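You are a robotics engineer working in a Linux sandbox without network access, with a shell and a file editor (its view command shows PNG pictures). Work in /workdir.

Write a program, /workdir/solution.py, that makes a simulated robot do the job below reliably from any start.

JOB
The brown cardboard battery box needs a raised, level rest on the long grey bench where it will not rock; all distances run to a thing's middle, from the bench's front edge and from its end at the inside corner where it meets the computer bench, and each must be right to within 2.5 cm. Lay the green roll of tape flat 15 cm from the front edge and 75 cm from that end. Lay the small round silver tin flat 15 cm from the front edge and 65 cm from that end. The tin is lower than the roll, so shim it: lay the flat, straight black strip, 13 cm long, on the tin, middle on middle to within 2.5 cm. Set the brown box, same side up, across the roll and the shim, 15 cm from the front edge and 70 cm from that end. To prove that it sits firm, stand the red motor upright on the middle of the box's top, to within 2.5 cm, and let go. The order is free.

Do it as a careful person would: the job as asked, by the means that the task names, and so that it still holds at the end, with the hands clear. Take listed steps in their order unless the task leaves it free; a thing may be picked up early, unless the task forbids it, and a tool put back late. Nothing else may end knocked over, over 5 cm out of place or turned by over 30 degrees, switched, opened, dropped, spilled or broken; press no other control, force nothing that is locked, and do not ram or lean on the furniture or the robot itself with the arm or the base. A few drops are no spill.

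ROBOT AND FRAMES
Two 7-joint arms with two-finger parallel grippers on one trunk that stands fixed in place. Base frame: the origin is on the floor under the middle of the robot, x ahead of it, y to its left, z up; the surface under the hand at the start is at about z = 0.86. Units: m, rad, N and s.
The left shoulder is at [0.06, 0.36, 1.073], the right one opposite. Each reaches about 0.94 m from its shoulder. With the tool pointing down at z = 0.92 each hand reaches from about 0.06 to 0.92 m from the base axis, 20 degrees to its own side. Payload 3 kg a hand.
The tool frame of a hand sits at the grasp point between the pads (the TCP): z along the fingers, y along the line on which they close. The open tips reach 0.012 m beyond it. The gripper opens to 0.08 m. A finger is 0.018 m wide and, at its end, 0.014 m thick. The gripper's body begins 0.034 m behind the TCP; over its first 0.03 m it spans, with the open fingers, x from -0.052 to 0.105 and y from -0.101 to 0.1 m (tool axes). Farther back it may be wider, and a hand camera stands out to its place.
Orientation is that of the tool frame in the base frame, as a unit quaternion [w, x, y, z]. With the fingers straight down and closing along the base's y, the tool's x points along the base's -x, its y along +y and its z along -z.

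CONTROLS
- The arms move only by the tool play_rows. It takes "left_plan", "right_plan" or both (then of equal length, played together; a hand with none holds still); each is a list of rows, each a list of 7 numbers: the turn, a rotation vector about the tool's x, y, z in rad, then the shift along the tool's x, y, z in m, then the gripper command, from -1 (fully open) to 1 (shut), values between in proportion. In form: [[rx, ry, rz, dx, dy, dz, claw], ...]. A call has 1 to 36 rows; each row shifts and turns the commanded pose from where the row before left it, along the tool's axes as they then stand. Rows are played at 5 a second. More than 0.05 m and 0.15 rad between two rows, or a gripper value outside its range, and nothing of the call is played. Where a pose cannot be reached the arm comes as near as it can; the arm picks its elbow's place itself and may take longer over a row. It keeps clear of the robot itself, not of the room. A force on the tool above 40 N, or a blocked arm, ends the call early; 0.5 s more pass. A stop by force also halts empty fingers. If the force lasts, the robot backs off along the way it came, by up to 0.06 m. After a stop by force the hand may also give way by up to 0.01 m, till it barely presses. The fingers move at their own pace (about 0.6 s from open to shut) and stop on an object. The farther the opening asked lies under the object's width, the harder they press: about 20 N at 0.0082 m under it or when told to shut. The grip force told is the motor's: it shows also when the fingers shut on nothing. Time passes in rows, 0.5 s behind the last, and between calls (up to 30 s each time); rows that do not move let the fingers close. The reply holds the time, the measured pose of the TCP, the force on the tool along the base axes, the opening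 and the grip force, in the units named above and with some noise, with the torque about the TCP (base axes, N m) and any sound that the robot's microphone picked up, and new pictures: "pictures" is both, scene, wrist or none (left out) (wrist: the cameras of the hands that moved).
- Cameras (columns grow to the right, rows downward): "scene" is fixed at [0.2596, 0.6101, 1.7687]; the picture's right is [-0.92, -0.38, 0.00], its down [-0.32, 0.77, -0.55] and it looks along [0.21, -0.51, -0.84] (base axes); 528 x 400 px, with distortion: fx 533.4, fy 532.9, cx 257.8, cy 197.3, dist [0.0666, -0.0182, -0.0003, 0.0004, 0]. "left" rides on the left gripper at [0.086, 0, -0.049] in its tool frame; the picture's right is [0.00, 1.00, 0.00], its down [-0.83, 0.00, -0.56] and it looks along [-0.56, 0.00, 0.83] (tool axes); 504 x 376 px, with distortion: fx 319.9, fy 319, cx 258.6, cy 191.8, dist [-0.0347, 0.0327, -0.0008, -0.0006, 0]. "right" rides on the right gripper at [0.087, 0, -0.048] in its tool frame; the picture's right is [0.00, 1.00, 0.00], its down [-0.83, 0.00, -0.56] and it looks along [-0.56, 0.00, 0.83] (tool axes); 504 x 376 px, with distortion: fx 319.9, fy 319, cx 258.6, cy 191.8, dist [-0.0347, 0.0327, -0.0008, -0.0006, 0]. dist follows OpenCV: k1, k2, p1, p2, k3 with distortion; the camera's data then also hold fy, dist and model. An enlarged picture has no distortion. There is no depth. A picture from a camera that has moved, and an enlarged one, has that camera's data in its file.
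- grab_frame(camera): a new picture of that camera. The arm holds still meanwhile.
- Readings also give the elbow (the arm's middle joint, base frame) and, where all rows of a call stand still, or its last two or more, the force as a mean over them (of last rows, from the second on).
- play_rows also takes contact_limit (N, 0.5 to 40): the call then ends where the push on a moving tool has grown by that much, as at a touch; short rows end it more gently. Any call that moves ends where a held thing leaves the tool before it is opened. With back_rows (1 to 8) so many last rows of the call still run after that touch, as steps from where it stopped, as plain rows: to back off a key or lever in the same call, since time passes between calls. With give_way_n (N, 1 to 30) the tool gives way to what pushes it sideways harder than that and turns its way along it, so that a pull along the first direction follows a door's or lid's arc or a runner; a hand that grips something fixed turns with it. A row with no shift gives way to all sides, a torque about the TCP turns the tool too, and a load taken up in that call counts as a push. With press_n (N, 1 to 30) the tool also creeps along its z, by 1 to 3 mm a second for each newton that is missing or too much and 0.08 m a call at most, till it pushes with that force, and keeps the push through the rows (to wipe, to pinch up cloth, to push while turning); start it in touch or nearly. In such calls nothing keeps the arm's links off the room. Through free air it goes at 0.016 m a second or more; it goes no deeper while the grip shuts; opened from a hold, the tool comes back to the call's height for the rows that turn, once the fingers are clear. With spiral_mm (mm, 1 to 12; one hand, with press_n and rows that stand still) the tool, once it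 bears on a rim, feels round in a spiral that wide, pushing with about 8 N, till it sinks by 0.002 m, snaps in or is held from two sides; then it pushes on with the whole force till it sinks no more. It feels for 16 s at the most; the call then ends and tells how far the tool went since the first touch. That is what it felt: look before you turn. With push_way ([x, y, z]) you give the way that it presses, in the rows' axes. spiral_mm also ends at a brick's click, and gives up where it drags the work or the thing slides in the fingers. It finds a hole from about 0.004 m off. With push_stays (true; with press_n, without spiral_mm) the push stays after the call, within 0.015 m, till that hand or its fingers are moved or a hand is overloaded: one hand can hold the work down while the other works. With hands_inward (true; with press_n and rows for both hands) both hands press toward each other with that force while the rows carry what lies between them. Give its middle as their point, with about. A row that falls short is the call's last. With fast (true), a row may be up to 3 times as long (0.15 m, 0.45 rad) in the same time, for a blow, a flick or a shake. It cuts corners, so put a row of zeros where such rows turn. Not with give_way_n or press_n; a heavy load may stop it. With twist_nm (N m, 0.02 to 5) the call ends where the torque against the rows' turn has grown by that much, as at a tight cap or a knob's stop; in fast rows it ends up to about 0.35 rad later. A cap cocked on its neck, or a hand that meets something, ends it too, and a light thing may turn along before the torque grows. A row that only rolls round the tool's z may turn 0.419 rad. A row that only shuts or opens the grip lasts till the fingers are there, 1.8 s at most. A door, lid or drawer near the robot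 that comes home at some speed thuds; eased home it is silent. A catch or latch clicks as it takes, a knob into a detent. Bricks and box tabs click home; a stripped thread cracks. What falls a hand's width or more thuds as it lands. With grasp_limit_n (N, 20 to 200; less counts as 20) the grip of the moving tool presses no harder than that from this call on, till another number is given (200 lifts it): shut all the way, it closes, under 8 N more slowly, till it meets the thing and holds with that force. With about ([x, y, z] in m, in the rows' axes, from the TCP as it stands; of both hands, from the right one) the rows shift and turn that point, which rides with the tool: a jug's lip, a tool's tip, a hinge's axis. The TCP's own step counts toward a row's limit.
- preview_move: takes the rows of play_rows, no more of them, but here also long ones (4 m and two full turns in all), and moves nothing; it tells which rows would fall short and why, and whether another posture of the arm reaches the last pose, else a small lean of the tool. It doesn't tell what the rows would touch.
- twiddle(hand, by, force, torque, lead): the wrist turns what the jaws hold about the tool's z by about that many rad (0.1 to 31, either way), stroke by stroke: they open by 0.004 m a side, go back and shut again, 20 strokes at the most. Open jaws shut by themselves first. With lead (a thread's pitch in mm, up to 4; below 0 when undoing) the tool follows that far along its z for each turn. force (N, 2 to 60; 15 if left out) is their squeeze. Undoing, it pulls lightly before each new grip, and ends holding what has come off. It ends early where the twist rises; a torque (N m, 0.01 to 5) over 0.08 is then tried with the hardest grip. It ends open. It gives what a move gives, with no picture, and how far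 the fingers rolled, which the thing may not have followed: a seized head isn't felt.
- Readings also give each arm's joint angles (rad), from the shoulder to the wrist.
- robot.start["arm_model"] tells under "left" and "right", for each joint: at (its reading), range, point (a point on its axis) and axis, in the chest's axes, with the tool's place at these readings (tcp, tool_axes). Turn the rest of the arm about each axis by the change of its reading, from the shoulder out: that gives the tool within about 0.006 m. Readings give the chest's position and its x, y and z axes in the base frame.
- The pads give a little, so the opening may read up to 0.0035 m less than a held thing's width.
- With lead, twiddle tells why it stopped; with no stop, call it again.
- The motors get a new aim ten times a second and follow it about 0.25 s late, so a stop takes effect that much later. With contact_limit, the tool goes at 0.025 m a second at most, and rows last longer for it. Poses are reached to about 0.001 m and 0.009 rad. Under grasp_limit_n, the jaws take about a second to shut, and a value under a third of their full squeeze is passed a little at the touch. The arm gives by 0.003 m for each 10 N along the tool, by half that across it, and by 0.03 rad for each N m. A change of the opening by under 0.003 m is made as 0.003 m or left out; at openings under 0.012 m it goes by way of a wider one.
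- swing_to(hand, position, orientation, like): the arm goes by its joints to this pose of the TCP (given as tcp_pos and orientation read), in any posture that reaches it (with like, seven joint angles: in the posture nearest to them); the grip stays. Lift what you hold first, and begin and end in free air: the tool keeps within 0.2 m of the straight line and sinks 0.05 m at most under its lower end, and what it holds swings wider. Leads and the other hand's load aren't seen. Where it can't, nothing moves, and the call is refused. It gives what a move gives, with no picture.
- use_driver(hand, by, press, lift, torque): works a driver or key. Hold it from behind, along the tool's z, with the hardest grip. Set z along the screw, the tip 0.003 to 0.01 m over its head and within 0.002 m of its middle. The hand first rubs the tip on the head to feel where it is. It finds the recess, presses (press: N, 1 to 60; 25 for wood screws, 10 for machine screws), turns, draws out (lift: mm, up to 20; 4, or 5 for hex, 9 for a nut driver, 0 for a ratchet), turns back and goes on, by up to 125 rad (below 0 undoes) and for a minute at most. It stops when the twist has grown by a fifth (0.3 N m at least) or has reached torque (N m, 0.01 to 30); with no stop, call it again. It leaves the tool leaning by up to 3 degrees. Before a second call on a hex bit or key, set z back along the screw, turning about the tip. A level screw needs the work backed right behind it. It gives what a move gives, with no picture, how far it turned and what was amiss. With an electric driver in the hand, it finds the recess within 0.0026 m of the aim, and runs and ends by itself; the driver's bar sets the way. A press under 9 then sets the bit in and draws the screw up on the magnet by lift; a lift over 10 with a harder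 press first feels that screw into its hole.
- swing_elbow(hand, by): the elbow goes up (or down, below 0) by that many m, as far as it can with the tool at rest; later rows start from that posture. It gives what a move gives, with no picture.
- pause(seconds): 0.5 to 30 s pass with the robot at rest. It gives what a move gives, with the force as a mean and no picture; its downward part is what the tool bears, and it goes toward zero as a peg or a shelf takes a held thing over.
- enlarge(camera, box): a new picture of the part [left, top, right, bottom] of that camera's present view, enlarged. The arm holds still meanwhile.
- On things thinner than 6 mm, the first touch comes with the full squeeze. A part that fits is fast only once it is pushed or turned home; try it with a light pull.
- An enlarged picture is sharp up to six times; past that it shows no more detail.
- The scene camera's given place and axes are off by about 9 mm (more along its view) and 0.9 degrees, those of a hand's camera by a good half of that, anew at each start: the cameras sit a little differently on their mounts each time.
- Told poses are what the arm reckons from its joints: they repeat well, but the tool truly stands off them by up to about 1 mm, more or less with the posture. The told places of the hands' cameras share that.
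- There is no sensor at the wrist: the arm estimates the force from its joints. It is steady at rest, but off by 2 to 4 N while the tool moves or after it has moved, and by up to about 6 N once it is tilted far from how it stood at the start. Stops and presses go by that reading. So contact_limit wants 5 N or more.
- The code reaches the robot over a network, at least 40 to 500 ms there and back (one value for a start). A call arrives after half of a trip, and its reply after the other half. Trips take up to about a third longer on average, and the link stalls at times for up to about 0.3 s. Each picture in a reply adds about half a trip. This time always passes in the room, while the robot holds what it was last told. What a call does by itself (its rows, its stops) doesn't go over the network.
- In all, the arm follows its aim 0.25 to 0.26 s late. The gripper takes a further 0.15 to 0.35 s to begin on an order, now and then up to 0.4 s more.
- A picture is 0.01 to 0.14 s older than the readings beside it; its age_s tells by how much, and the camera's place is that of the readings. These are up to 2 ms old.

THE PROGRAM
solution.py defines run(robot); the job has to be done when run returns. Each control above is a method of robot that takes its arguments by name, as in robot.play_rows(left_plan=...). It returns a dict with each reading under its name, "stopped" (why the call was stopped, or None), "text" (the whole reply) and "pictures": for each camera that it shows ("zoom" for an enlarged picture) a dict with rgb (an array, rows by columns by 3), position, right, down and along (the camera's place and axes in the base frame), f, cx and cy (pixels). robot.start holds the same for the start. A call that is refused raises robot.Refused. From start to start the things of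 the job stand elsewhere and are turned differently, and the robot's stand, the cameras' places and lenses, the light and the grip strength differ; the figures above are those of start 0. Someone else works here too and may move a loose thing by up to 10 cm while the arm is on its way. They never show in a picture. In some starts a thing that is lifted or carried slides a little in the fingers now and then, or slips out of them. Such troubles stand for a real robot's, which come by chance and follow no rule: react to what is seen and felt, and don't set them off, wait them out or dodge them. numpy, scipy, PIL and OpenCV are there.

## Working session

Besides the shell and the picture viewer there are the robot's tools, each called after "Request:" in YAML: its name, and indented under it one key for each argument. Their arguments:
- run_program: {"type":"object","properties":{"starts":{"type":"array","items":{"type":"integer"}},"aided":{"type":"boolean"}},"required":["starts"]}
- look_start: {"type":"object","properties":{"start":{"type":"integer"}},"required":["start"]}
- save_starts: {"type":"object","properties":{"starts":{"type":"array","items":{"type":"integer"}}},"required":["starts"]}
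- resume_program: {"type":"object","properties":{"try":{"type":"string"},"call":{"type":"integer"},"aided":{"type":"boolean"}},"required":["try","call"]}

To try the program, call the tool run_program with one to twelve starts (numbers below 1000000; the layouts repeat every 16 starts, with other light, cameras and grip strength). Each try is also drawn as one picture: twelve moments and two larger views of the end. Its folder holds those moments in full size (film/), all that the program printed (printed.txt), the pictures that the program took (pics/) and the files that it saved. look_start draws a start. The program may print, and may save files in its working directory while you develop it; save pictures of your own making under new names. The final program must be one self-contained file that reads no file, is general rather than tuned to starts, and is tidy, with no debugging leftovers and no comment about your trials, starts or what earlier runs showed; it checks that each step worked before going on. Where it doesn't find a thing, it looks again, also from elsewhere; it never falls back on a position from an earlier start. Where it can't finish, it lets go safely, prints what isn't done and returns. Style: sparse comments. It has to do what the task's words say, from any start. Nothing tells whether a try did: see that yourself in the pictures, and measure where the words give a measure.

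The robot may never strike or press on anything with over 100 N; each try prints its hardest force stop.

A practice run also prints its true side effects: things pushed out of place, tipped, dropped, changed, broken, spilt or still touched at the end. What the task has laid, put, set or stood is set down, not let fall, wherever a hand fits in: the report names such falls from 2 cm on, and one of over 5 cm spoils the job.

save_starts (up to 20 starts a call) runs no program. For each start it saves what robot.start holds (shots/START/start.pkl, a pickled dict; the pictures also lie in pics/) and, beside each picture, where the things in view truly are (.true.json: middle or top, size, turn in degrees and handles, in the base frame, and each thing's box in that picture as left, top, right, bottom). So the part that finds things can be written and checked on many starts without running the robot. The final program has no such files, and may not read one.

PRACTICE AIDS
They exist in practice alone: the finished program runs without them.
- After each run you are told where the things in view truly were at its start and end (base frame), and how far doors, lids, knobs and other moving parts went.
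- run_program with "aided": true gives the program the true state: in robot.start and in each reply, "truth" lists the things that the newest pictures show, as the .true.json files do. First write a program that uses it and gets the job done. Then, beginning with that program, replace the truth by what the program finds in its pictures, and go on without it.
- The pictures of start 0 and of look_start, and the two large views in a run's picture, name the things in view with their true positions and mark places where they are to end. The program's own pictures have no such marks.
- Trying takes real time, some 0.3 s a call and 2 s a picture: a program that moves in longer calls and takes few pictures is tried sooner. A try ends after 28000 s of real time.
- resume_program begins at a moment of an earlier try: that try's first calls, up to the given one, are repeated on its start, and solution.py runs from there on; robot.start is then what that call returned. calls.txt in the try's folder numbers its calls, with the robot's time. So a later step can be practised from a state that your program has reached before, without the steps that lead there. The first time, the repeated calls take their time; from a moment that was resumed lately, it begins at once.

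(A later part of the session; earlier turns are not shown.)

View /workdir/ov_scene.png

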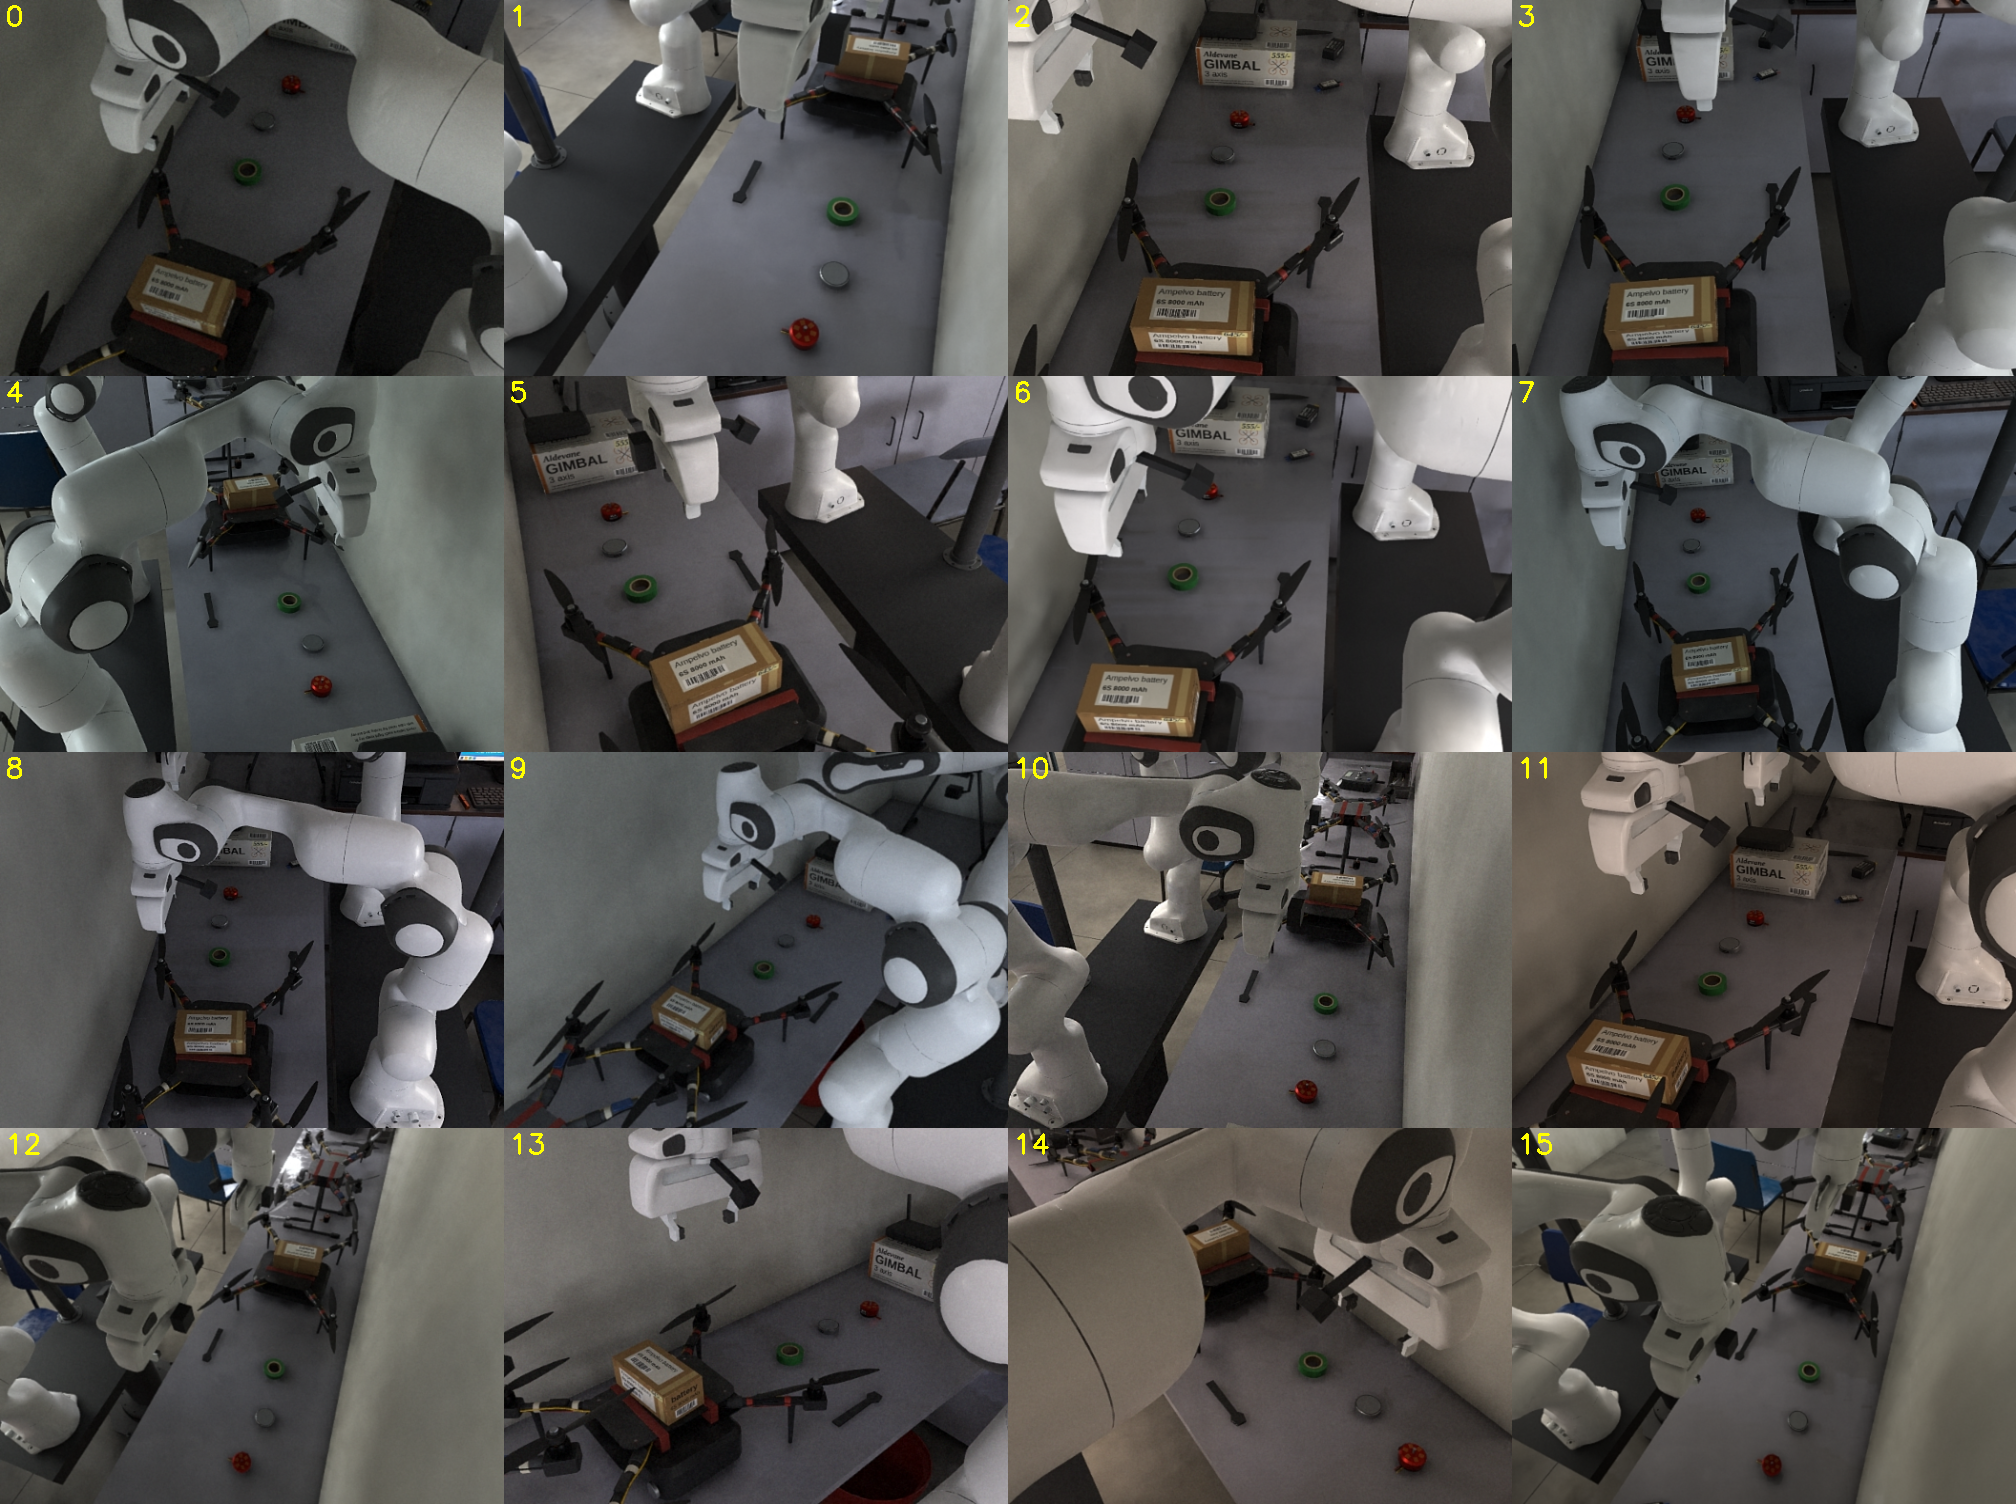

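```bash
cd /workdir; mkdir -p dev; cat > dev/base.py <<'E'
import pickle
import numpy as np
import cv2
from scipy.spatial.transform import Rotation as Rot

DOWN = np.diag([-1.0, 1.0, -1.0])

def tool(yaw=0.0, pitch=0.0):
    return Rot.from_euler('z', yaw).as_matrix() @ Rot.from_euler('y', pitch).as_matrix() @ DOWN

class Rig:
    def __init__(s, robot):
        s.r = robot; s.last = robot.start; s.grip = {'left': -1.0, 'right': -1.0}; s.n = 0
    def pose(s, h):
        q = s.last[h + '_orientation']
        return np.array(s.last[h + '_tcp_pos']), Rot.from_quat([q[1], q[2], q[3], q[0]]).as_matrix()
    def rows(s, h, p1, R1, step=0.04, turn=0.13):
        p0, R0 = s.pose(h)
        rv = Rot.from_matrix(R0.T @ R1).as_rotvec()
        n = int(max(1, np.ceil(np.linalg.norm(p1 - p0) / step), np.ceil(np.linalg.norm(rv) / turn)))
        out = []
        for i in range(n):
            R = R0 @ Rot.from_rotvec(rv * i / n).as_matrix()
            out.append([*(rv / n), *(R.T @ (p1 - p0) / n), s.grip[h]])
        return [[float(v) for v in r] for r in out]
    def move(s, h, p, R, step=0.04, **kw):
        p = np.array(p, float)
        rows = s.rows(h, p, R, step)
        s.last = s.r.play_rows(**{h + '_plan': rows}, **kw)
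        p2, R2 = s.pose(h)
        print(h, 'to', p.round(3), 'err', ((p2 - p) * 1000).round(1), np.degrees(Rot.from_matrix(R2 @ R.T).as_rotvec()).round(2), 'stop', s.last['stopped'], 't', s.last['time_s'], 'q', s.last[h + '_joint angles'], 'F', s.last[h + '_force'], 'el', s.last[h+'_elbow'])
        return s.last
    def snap(s, c, name):
        r = s.r.grab_frame(camera=c)
        pickle.dump(r, open(f'{name}.pkl', 'wb'))
        return r
E
cat dev/base.py > solution.py; cat >> solution.py <<'E'

def run(robot):
    g = Rig(robot)
    d = np.radians
    g.move('right', [0.35, -0.25, 1.27], tool(0, d(34)))
    r = g.snap('right', 'a0'); print(r['text']); print(r.keys())
    g.move('right', [0.25, -0.60, 1.30], tool(d(-45), d(20)))
    g.snap('right', 'a1')
    g.move('right', [0.25, -0.70, 1.30], tool(d(-90), d(0)))
    g.snap('right', 'a2')
    g.move('right', [0.28, -0.80, 1.25], tool(d(-90), d(34)))
    g.snap('right', 'a3')
    g.move('right', [0.30, -0.80, 1.25], tool(d(0), d(34)))
    g.snap('right', 'a4')
    g.move('right', [0.35, -0.45, 1.30], tool(d(0), d(34)))
    g.snap('right', 'a5')
    g.move('left', [0.45, 0.35, 1.30], tool(0, d(34)))
    g.snap('left', 'a6')
    g.move('left', [0.40, 0.10, 1.27], tool(0, d(34)))
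    g.snap('left', 'a7')
    g.snap('scene', 'a8')
E
```

```text
(no output)
```

Request:
run_program:
  starts: [0]
  aided: true

```text
start 0: the program ran to its end; ended at 18 s after 17 calls; force stops 0; side effects: none; picture: runs/003_start0/film.png
truly, at the start (base frame, m): insulating tape middle [0.5, 0.03, 0.869], turned 180.0 degrees; solder paste tin middle [0.52, -0.12, 0.867], turned 180.0 degrees; frame arm middle [0.29, 0.05, 0.862], turned -90.0 degrees; battery box middle [0.465, 0.38, 1.01], turned -176.0 degrees; brushless motor middle [0.492, -0.25, 0.879], turned 180.0 degrees; black mapping drone second propeller middle [0.62, 0.18, 1.001], turned to 0.0 degrees (shut 0.0, open 360.0); black mapping drone first propeller middle [0.29, 0.18, 1.001], turned to -0.0 degrees (shut 0.0, open 360.0); black mapping drone middle [0.455, 0.38, 0.927], turned 180.0 degrees; grey inspection drone first propeller middle [0.575, 0.585, 1.12], turned to 0.0 degrees (shut 0.0, open 360.0); telemetry radio middle [0.56, -0.513, 1.02], turned 180.0 degrees; grey inspection drone fourth propeller middle [0.335, 0.585, 1.12], turned to 0.0 degrees (shut 0.0, open 360.0); gimbal box middle [0.51, -0.5, 0.915], turned -178.0 degrees; black mapping drone third propeller middle [0.62, 0.58, 1.001], turned to 0.0 degrees (shut 0.0, open 360.0)
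truly, at the end (base frame, m): insulating tape middle [0.5, 0.03, 0.869], turned 180.0 degrees; solder paste tin middle [0.52, -0.12, 0.867], turned 180.0 degrees; frame arm middle [0.29, 0.05, 0.862], turned -90.0 degrees; battery box middle [0.465, 0.38, 1.01], turned -176.0 degrees; brushless motor middle [0.492, -0.25, 0.879], turned 180.0 degrees; black mapping drone first propeller middle [0.29, 0.18, 1.001], turned to -0.0 degrees (shut 0.0, open 360.0); black mapping drone second propeller middle [0.62, 0.18, 1.001], turned to 0.0 degrees (shut 0.0, open 360.0); telemetry radio middle [0.56, -0.513, 1.02], turned 180.0 degrees; gimbal box middle [0.51, -0.5, 0.915], turned -178.0 degrees; speed controller middle [0.29, -0.44, 0.865], turned -150.0 degrees; black mapping drone middle [0.455, 0.38, 0.927], turned 180.0 degrees
truly, parts that move: black mapping drone second propeller turns from 0 (shut) to 360 (open) degrees: 0 at the start, 0 to 0 on the way, 0 at the end; black mapping drone first propeller turns from 0 (shut) to 360 (open) degrees: -0 at the start, -0 to -0 on the way, -0 at the end; grey inspection drone first propeller turns from 0 (shut) to 360 (open) degrees: 0 at the start, 0 to 0 on the way, 0 at the end; grey inspection drone fourth propeller turns from 0 (shut) to 360 (open) degrees: 0 at the start, 0 to 0 on the way, 0 at the end; black mapping drone third propeller turns from 0 (shut) to 360 (open) degrees: 0 at the start, 0 to 0 on the way, 0 at the end; copier copy button slides from 0 (shut) to 4 (open) mm: -0 at the start, -0 to -0 on the way, -0 at the end; tall camera drone gimbal camera turns from 0 (shut) to 80 (open) degrees: 0 at the start, 0 to 0 on the way, 0 at the end; copier power button slides from 0 (shut) to 4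 (open) mm: -0 at the start, -0 to -0 on the way, -0 at the end
right to [ 0.35 -0.25  1.27] err [ 0.   0.1 -0.1] [-0.18 -0.39 -0.19] stop None t 1.6 q [0.124, -0.37, 0.096, 1.915, 0.178, 2.168, 0.265] F [1.5, -1.9, -1.4] el [0.0212, -0.3568, 1.397]
taken
dict_keys(['stopped', 'text', 'taken', 'truth', 'pictures'])
right to [ 0.25 -0.6   1.3 ] err [ 0.8 -0.1 -0.1] [0.27 0.44 0.12] stop None t 4.2 q [-0.241, -0.55, -0.426, 1.911, -0.166, 2.089, 0.157] F [0.9, -0.4, -2.0] el [-0.0459, -0.3689, 1.382]
right to [ 0.25 -0.7   1.3 ] err [0.4 0.4 0.4] [-0.08 -0.24  0.16] stop None t 6.2 q [-0.466, -0.546, -0.407, 1.962, -0.208, 1.682, 0.724] F [1.3, 0.5, -1.5] el [-0.0439, -0.3439, 1.382]
right to [ 0.28 -0.8   1.25] err [ 0.1 -0.7 -0.6] [ 0.05  0.51 -0.01] stop None t 8.0 q [-0.574, 0.265, -0.773, 1.314, 0.349, 2.21, 0.314] F [1.5, -0.4, -2.7] el [0.146, -0.4839, 1.3629]
right to [ 0.3  -0.8   1.25] err [-0.1  0.7  0.6] [-0.04 -0.03  0.25] stop None t 11.4 q [-0.389, 0.047, -0.492, 1.573, -0.452, 1.894, -0.955] F [1.5, -1.1, -0.6] el [0.126, -0.429, 1.3851]
right to [ 0.35 -0.45  1.3 ] err [ 1.2  0.1 -0.1] [-0.07 -0.28 -0.22] stop None t 13.8 q [-0.138, -0.353, -0.049, 1.82, -0.147, 2.25, -0.232] F [1.7, -1.2, -0.6] el [0.0279, -0.36, 1.398]
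left to [0.45 0.35 1.3 ] err [-0.7  0.   0.6] [-0.36 -0.17 -0.01] stop None t 15.4 q [0.059, -0.072, -0.042, 1.522, 0.016, 2.279, 0.024] F [-1.8, -2.8, 0.0] el [0.1198, 0.3601, 1.3941]
left to [0.4  0.1  1.27] err [ 0.4  0.1 -2.1] [ 0.58  0.08 -0.06] stop None t 17.4 q [0.267, -0.049, 0.222, 1.602, 0.312, 2.11, 0.574] F [-0.6, -1.7, 0.2] el [0.1181, 0.3252, 1.3929]
```

```bash
cd /workdir; ls runs/003_start0 runs/003_start0/pics; cat runs/003_start0/calls.txt | head -5; cat > dev/sheet.py <<'E'
import sys, cv2, numpy as np, glob
def sheet(ims, out, cols=3, size=(504,376), labels=None):
    ims=[cv2.resize(i,size) for i in ims]
    if labels:
        for i,l in zip(ims,labels): cv2.putText(i,str(l),(4,18),0,0.55,(0,255,255),1,cv2.LINE_AA)
    while len(ims)%cols: ims.append(np.zeros_like(ims[0]))
    cv2.imwrite(out,np.vstack([np.hstack(ims[i:i+cols]) for i in range(0,len(ims),cols)]))
if __name__=='__main__':
    out=sys.argv[1]; cols=int(sys.argv[2]); fs=sys.argv[3:]
    sheet([cv2.imread(f) for f in fs],out,cols,labels=[f.split('/')[-3][:14]+' '+f.split('/')[-1] if f.count('/')>1 else f for f in fs])
E
python3 dev/sheet.py v.png 3 $(ls runs/003_start0/pics/*.png | grep -v 000_)
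```

```text
runs/003_start0:
a0.pkl
a1.pkl
a2.pkl
a3.pkl
a4.pkl
a5.pkl
a6.pkl
a7.pkl
a8.pkl
calls.txt
film
film.png
pics
printed.txt
solution.py

runs/003_start0/pics:
000_left.json
000_left.png
000_right.json
000_right.png
000_scene.json
000_scene.png
002_right.json
002_right.png
004_right.json
004_right.png
007_right.json
007_right.png
009_right.json
009_right.png
012_right.json
012_right.png
014_right.json
014_right.png
016_left.json
016_left.png
019_left.json
019_left.png
020_scene.json
020_scene.png
1 1.6 s play_rows
2 1.6 s grab_frame
3 4.2 s play_rows
4 4.2 s grab_frame
5 6.2 s play_rows
```

View /workdir/v.png

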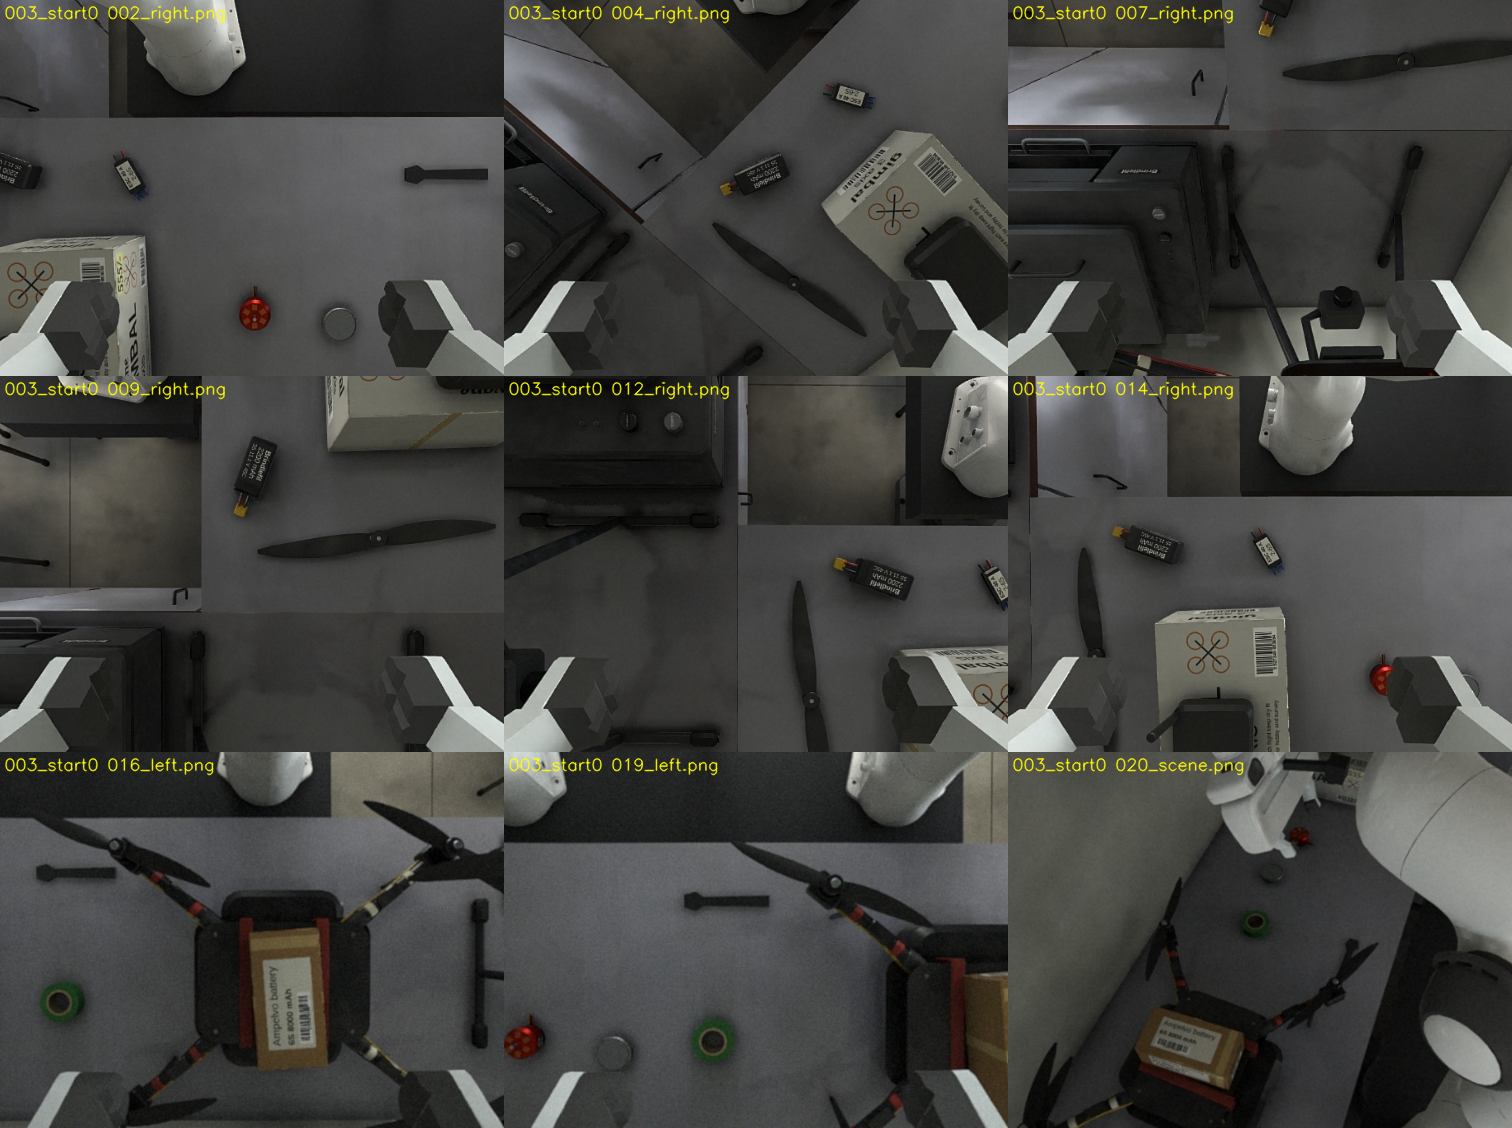

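```bash
cd /workdir; cat > dev/cam.py <<'E'
import numpy as np, cv2, pickle
class View:
    def __init__(s, p):
        s.rgb=p['rgb']; s.C=np.array(p['position'],float)
        R=np.array([p['right'],p['down'],p['along']],float).T
        u,_,v=np.linalg.svd(R); s.R=u@v
        s.K=np.array([[p['f'],0,p['cx']],[0,p.get('fy',p['f']),p['cy']],[0,0,1.]])
        s.dist=np.array(p.get('dist',np.zeros(5)),float)
    def project(s,P):
        P=np.asarray(P,float); q=(P-s.C)@s.R
        x=q[...,0]/q[...,2]; y=q[...,1]/q[...,2]; r=x*x+y*y; k1,k2,p1,p2,k3=s.dist
        d=1+k1*r+k2*r*r+k3*r**3
        return np.stack([s.K[0,0]*(x*d+2*p1*x*y+p2*(r+2*x*x))+s.K[0,2], s.K[1,1]*(y*d+p1*(r+2*y*y)+2*p2*x*y)+s.K[1,2]],-1)
    def rays(s,uv):
        n=cv2.undistortPoints(np.asarray(uv,float).reshape(-1,1,2),s.K,s.dist).reshape(-1,2)
        return np.c_[n,np.ones(len(n))]@s.R.T
    def ground(s,uv,z):
        d=s.rays(uv); return s.C+d*((z-s.C[2])/d[:,2])[:,None]
    def ortho(s,x0,x1,y0,y1,z,res=0.001):
        X,Y=np.meshgrid(np.arange(x0,x1,res),np.arange(y0,y1,res),indexing='ij')
        uv=s.project(np.stack([X,Y,np.full_like(X,z)],-1)).astype(np.float32)
        return cv2.remap(s.rgb,uv[...,0],uv[...,1],cv2.INTER_CUBIC)
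E
cat > t.py <<'E'
import sys; sys.path.insert(0,'dev')
from cam import *; from sheet import sheet
def V(n):
    r=pickle.load(open(f'runs/003_start0/{n}.pkl','rb')); return View(list(r['pictures'].values())[0])
print('corner',V('a3').ground([[201,235]],.86),V('a4').ground([[234,149]],.86),V('a1').ground([[139,221]],.86),V('a2').ground([[221,129]],.86))
print('edge',V('a0').ground([[10,117],[490,117]],.86),V('a7').ground([[10,90],[490,90]],.86))
print('prop',V('a7').ground([[228,91],[329,131],[425,171]],1.0),V('a6').ground([[32,62],[118,93],[210,131],[365,52],[215,355]],1.0))
ims=[];lab=[]
for s in range(16):
    d=pickle.load(open(f'shots/{s}/start.pkl','rb'))
    for c in ['left','right']:
        p=d['pictures'][c]
        ims.append(p['rgb'][226:,:,::-1].copy()); lab.append(f'{s}{c}')
        from scipy.spatial.transform import Rotation as Rot
        q=d[c+'_orientation']; R=Rot.from_quat([q[1],q[2],q[3],q[0]]).as_matrix()
        if s<6: print(s,c,(R.T@(p['position']-np.array(d[c+'_tcp_pos']))).round(4),(R.T@p['along']).round(3),p['f'],p['cx'],p['cy'],p['dist'])
sheet(ims,'v.png',4,(504,150),lab)
E
python3 t.py
```

```text
corner [[ 0.19069607 -0.82175201  0.86      ]] [[ 0.19287867 -0.83608451  0.86      ]] [[ 0.18682978 -0.82460374  0.86      ]] [[ 0.19149852 -0.82121199  0.86      ]]
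edge [[ 0.19067589 -0.63973235  0.86      ]
 [ 0.19389393  0.11271844  0.86      ]] [[ 0.19797813 -0.2818731   0.86      ]
 [ 0.1964746   0.47059141  0.86      ]]
prop [[0.24369642 0.06869935 1.        ]
 [0.28861941 0.18202653 1.        ]
 [0.33375324 0.291393   1.        ]] [[0.24752974 0.07051323 1.        ]
 [0.28576192 0.17634762 1.        ]
 [0.33285913 0.2895517  1.        ]
 [0.23572629 0.47919134 1.        ]
 [0.60914475 0.29521036 1.        ]]
0 left [ 0.0861 -0.0001 -0.0504] [-0.561  0.001  0.828] 319.9 258.6 191.8 [-0.0347  0.0327 -0.0008 -0.0006  0.    ]
0 right [ 0.0864  0.0001 -0.0482] [-0.561  0.     0.828] 319.9 258.6 191.8 [-0.0347  0.0327 -0.0008 -0.0006  0.    ]
1 left [ 0.0862 -0.0003 -0.0504] [-0.562 -0.001  0.827] 319.9 258.6 191.8 [-0.0347  0.0327 -0.0008 -0.0006  0.    ]
1 right [ 0.0854  0.0001 -0.049 ] [-0.563 -0.     0.826] 319.9 258.6 191.8 [-0.0347  0.0327 -0.0008 -0.0006  0.    ]
2 left [ 0.086  -0.0001 -0.0501] [-0.563 -0.     0.827] 319.9 258.6 191.8 [-0.0347  0.0327 -0.0008 -0.0006  0.    ]
2 right [ 0.0857 -0.0006 -0.0489] [-0.564 -0.     0.826] 319.9 258.6 191.8 [-0.0347  0.0327 -0.0008 -0.0006  0.    ]
3 left [ 0.086  -0.0002 -0.0502] [-0.564  0.001  0.826] 319.9 258.6 191.8 [-0.0347  0.0327 -0.0008 -0.0006  0.    ]
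3 right [ 0.0867 -0.0003 -0.0491] [-0.563  0.     0.826] 319.9 258.6 191.8 [-0.0347  0.0327 -0.0008 -0.0006  0.    ]
4 left [ 0.086   0.0001 -0.0502] [-0.564 -0.     0.826] 319.9 258.6 191.8 [-0.0347  0.0327 -0.0008 -0.0006  0.    ]
4 right [ 0.0865 -0.0003 -0.0492] [-0.564  0.     0.826] 319.9 258.6 191.8 [-0.0347  0.0327 -0.0008 -0.0006  0.    ]
5 left [ 0.0859 -0.0003 -0.0501] [-0.561  0.     0.828] 319.9 258.6 191.8 [-0.0347  0.0327 -0.0008 -0.0006  0.    ]
5 right [ 0.0866  0.0002 -0.0488] [-0.561 -0.     0.828] 319.9 258.6 191.8 [-0.0347  0.0327 -0.0008 -0.0006  0.    ]
```

View /workdir/v.png

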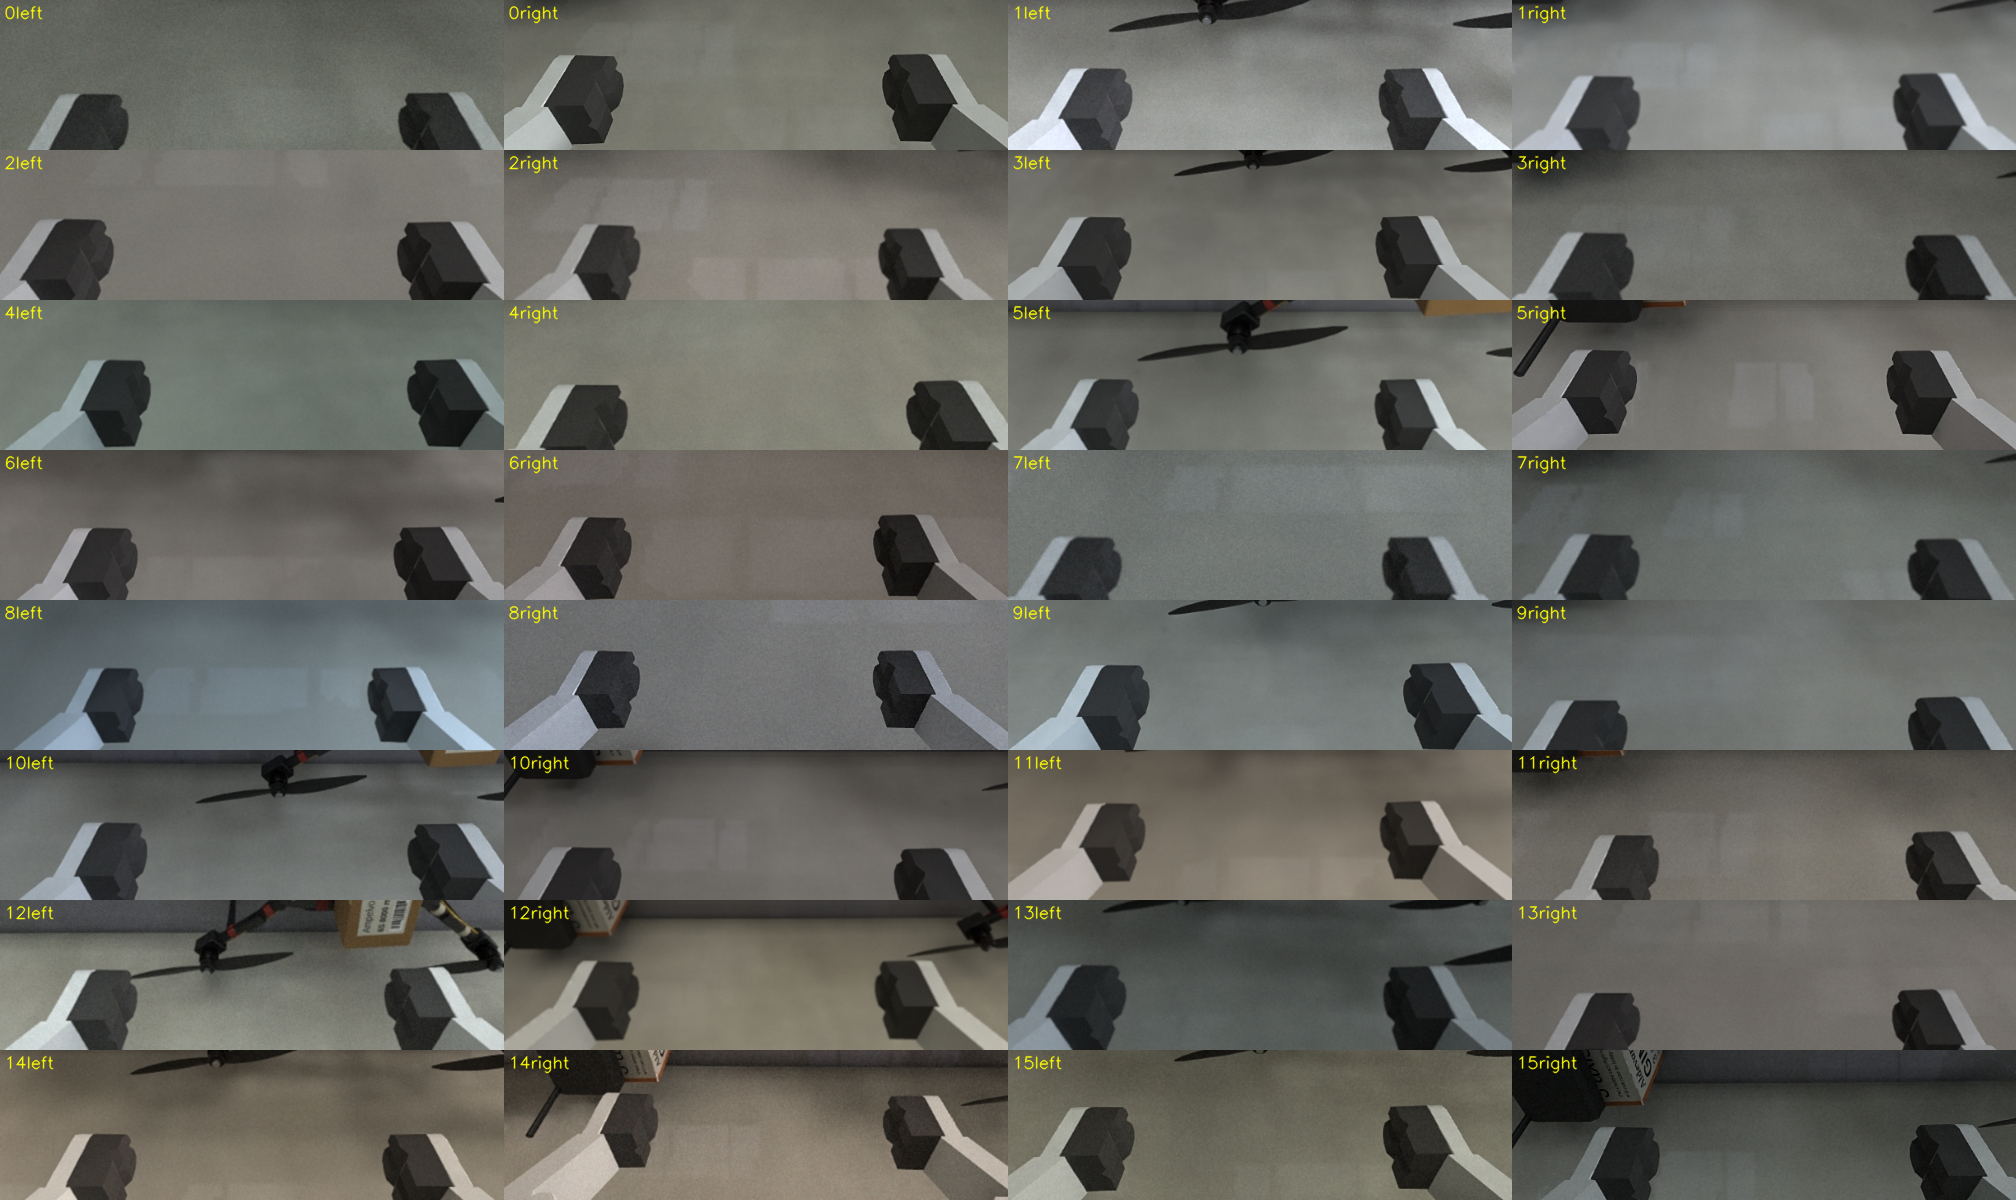

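```bash
cd /workdir; cat > dev/aided.py <<'E'
import pickle
import numpy as np
import cv2
from scipy.spatial.transform import Rotation as Rot

DOWN = np.diag([-1.0, 1.0, -1.0])
CAM = np.array([0.086, 0, -0.049])
d = np.radians
VERB = False

def tool(yaw=0.0, pitch=0.0):
    return Rot.from_euler('z', yaw).as_matrix() @ Rot.from_euler('y', pitch).as_matrix() @ DOWN

class Rig:
    def __init__(s, robot):
        s.r = robot; s.last = robot.start; s.grip = {'left': -1.0, 'right': -1.0}; s.log = []; s.T = {}
        s.note(robot.start, 'start')
    def note(s, r, name):
        for t in r.get('truth', []) if isinstance(r.get('truth'), list) else r.get('truth', {}).get('things', []):
            if 'centre' in t:
                o = s.T.get(t['name'])
                if o and np.linalg.norm(np.subtract(o['centre'], t['centre'])) > 0.004 and VERB: print('   moved', t['name'], t['centre'], t.get('yaw'), t.get('tilt'))
                s.T[t['name']] = t
        if r.get('pictures'):
            s.log.append(dict(name=name, pictures=r['pictures'], truth=r.get('truth'), state={k: v for k, v in s.last.items() if k not in ('pictures', 'truth', 'text')}))
    def pose(s, h):
        q = s.last[h + '_orientation']
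        return np.array(s.last[h + '_tcp_pos']), Rot.from_quat([q[1], q[2], q[3], q[0]]).as_matrix()
    def rows(s, h, p1, R1, step=0.04, turn=0.13):
        p0, R0 = s.pose(h)
        rv = Rot.from_matrix(R0.T @ R1).as_rotvec()
        n = int(max(1, np.ceil(np.linalg.norm(p1 - p0) / step), np.ceil(np.linalg.norm(rv) / turn)))
        out = []
        for i in range(n):
            R = R0 @ Rot.from_rotvec(rv * i / n).as_matrix()
            out.append([*(rv / n), *(R.T @ (p1 - p0) / n), s.grip[h]])
        return [[float(v) for v in r] for r in out]
    def move(s, h, p, R, step=0.04, **kw):
        p = np.array(p, float)
        rows = s.rows(h, p, R, step)
        for i in range(0, len(rows), 36):
            s.last = s.r.play_rows(**{h + '_plan': rows[i:i + 36]}, **kw)
            if s.last['stopped']: break
        p2, R2 = s.pose(h)
        if VERB or np.linalg.norm(p2 - p) > 0.006 or (s.last['stopped'] and not kw):
            print(h[0], p.round(3), 'err', ((p2 - p) * 1000).round(1), np.degrees(Rot.from_matrix(R2 @ R.T).as_rotvec()).round(1), s.last['stopped'], 'F', s.last[h + '_force'], 'w', s.last[h + '_grip_width'], s.last[h + '_gripper_force'])
        return s.last
    def jaws(s, h, w):
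        s.grip[h] = float(np.clip(1 - w / 0.04, -1, 1))
        s.last = s.r.play_rows(**{h + '_plan': [[0] * 6 + [s.grip[h]]] * 3})
        if VERB: print('jaws', w, s.last[h + '_grip_width'], s.last[h + '_gripper_force'], s.last[h + '_force'], s.last['stopped'])
    def snap(s, c, name):
        r = s.r.grab_frame(camera=c); s.note(r, name); return r
    def look(s, h, cam, yaw, pitch, name):
        R = tool(d(yaw), d(pitch))
        s.move(h, np.array(cam) - R @ CAM, R)
        s.snap(h, name)

def wrap(a, mid, period=180):
    return (a - mid + period / 2) % period - period / 2 + mid

def job(g):
    T = g.T
    g.look('left', [0.42, 0.50, 1.38], -60, 20, 'L1')
    g.look('left', [0.38, 0.20, 1.36], 45, 15, 'L2')
    g.look('left', [0.46, 0.36, 1.38], 0, 34, 'L3')
    g.look('right', [0.30, -0.66, 1.38], -80, 20, 'R1')
    g.look('right', [0.33, -0.62, 1.38], -20, 34, 'R2')
    g.look('right', [0.36, -0.38, 1.36], 40, 20, 'R3')
    g.look('right', [0.42, -0.10, 1.36], 0, 34, 'R4')
    c = T['black mapping drone']['centre']; ox, oy = c[0] - 0.455, c[1] - 0.38
    gx, gy = 0.35 + ox, -0.13 + oy
    def pp(h, name, yawf, zg, to, yaw2, dz, w, wopen, lift):
        for k in range(3):
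            t = T[name]; c = np.array(t['centre']); yaw = yawf(t)
            R = tool(d(yaw), d(25))
            ztop = t['foot_top_z'][1]
            g.move(h, [c[0], c[1], ztop + 0.20] - R @ CAM - 0.05 * np.array([np.cos(d(yaw)), np.sin(d(yaw)), -1.5]), R)
            g.snap(h, name + ' near')
            if np.linalg.norm(c - T[name]['centre']) < 0.005: break
            print('MOVED', name, c, T[name]['centre'], T[name]['yaw'])
        R = tool(d(yaw))
        if name == 'brushless motor': c[:2] -= 0.0075 * np.array([np.cos(d(t['yaw'])), np.sin(d(t['yaw']))])
        g.jaws(h, w)
        g.move(h, [c[0], c[1], ztop + 0.03], R)
        g.snap(h, name + ' hover')
        if np.linalg.norm(np.array(t['centre']) - T[name]['centre']) > 0.005:
            print('MOVED late', name, c, T[name]['centre'], T[name]['yaw']); g.move(h, [c[0], c[1], ztop + 0.12], R)
            return pp(h, name, yawf, zg, to, yaw2, dz, w, wopen, lift)
        g.move(h, [c[0], c[1], zg], R, step=0.004, contact_limit=6)
        g.jaws(h, 0)
        w0 = g.last[h + '_grip_width']
        g.snap(h, name + ' gripped')
        g.move(h, [c[0], c[1], zg + lift], R, step=0.015)
        g.snap(h, name + ' lifted')
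        R2 = tool(d(yaw2))
        if name == 'battery box':
            g.move(h, [c[0], gy + 0.12, zg + lift], R, step=0.025)
        g.move(h, [to[0], to[1], zg + lift], R2, step=0.025)
        g.move(h, [to[0], to[1], zg + dz + 0.012], R2, step=0.02)
        g.snap(h, name + ' over')
        print(name, 'w', w0, g.last[h + '_grip_width'], g.last[h + '_gripper_force'], 'F', g.last[h + '_force'], T[name]['centre'], T[name]['yaw'], T[name]['tilt'])
        g.move(h, [to[0], to[1], zg + dz - 0.004], R2, step=0.002, contact_limit=6)
        g.jaws(h, wopen)
        g.move(h, [to[0], to[1], zg + dz + 0.06], R2, step=0.015)
        g.jaws(h, 0.08)
        R = tool(d(yaw2), d(25))
        g.move(h, [to[0], to[1], zg + dz + 0.24] - R @ CAM - 0.05 * np.array([np.cos(d(yaw2)), np.sin(d(yaw2)), -1.5]), R)
        g.snap(h, name + ' placed')
    pp('right', 'insulating tape', lambda t: 0, 0.876, [gx, gy + 0.05], 0, 0, 0.08, 0.08, 0.03)
    pp('right', 'solder paste tin', lambda t: 0, 0.875, [gx, gy - 0.05], 0, 0, 0.08, 0.07, 0.03)
    pp('right', 'frame arm', lambda t: wrap(t['yaw'], 45), 0.873, [gx, gy - 0.05], 0, 0.014, 0.05, 0.035, 0.04)
    g.look('right', [0.35, -0.45, 1.36], 20, 30, 'R5')
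    pp('left', 'battery box', lambda t: wrap(t['yaw'], 0), 1.02, [gx, gy], -90, 0.879 - 0.98, 0.08, 0.08, 0.045)
    g.look('left', [0.40, 0.36, 1.38], 0, 34, 'L4')
    pp('right', 'brushless motor', lambda t: wrap(t['yaw'], 0), 0.882, [gx, gy], 0, 0.079, 0.08, 0.07, 0.10)
    g.look('right', [gx - 0.05, gy - 0.2, 1.25], 60, 10, 'R6')

def run(robot):
    g = Rig(robot)
    try:
        job(g)
    finally:
        pickle.dump(g.log, open('log.pkl', 'wb'))
E
sed 's/^VERB = False/VERB = True/' dev/aided.py > solution.py; python3 -c "
import pickle; r=pickle.load(open('runs/003_start0/a2.pkl','rb')); print(type(r['truth']), [ (t['name'],t.get('centre',t.get('top')),t.get('size')) for t in r['truth']], r['taken'])"
```

```text
<class 'list'> [('insulating tape', [0.5, 0.03, 0.869], [0.062, 0.062, 0.019]), ('solder paste tin', [0.52, -0.12, 0.867], [0.051, 0.052, 0.014]), ('frame arm', [0.29, 0.05, 0.862], [0.13, 0.03, 0.005]), ('battery box', [0.465, 0.38, 1.01], [0.15, 0.075, 0.06]), ('brushless motor', [0.492, -0.25, 0.879], [0.062, 0.047, 0.039]), ('black mapping drone second propeller', [0.62, 0.18, 1.001], None), ('tall camera drone', [0.355, -1.0, 1.104], [0.565, 0.321, 0.488]), ('black mapping drone first propeller', [0.29, 0.18, 1.001], None), ('black mapping drone', [0.455, 0.38, 0.927], [0.381, 0.452, 0.134]), ('copier copy button', [0.115, -0.885, 1.01], None), ('grey inspection drone first propeller', [0.575, 0.585, 1.12], None), ('tall camera drone gimbal camera', [0.36, -0.998, 1.08], None), ('copier power button', [0.115, -0.93, 1.01], None), ('lithium battery', [0.275, -0.634, 0.874], [0.112, 0.039, 0.029]), ('grey inspection drone fourth propeller', [0.335, 0.585, 1.12], None), ('black mapping drone third propeller', [0.62, 0.58, 1.001], None)] 
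```

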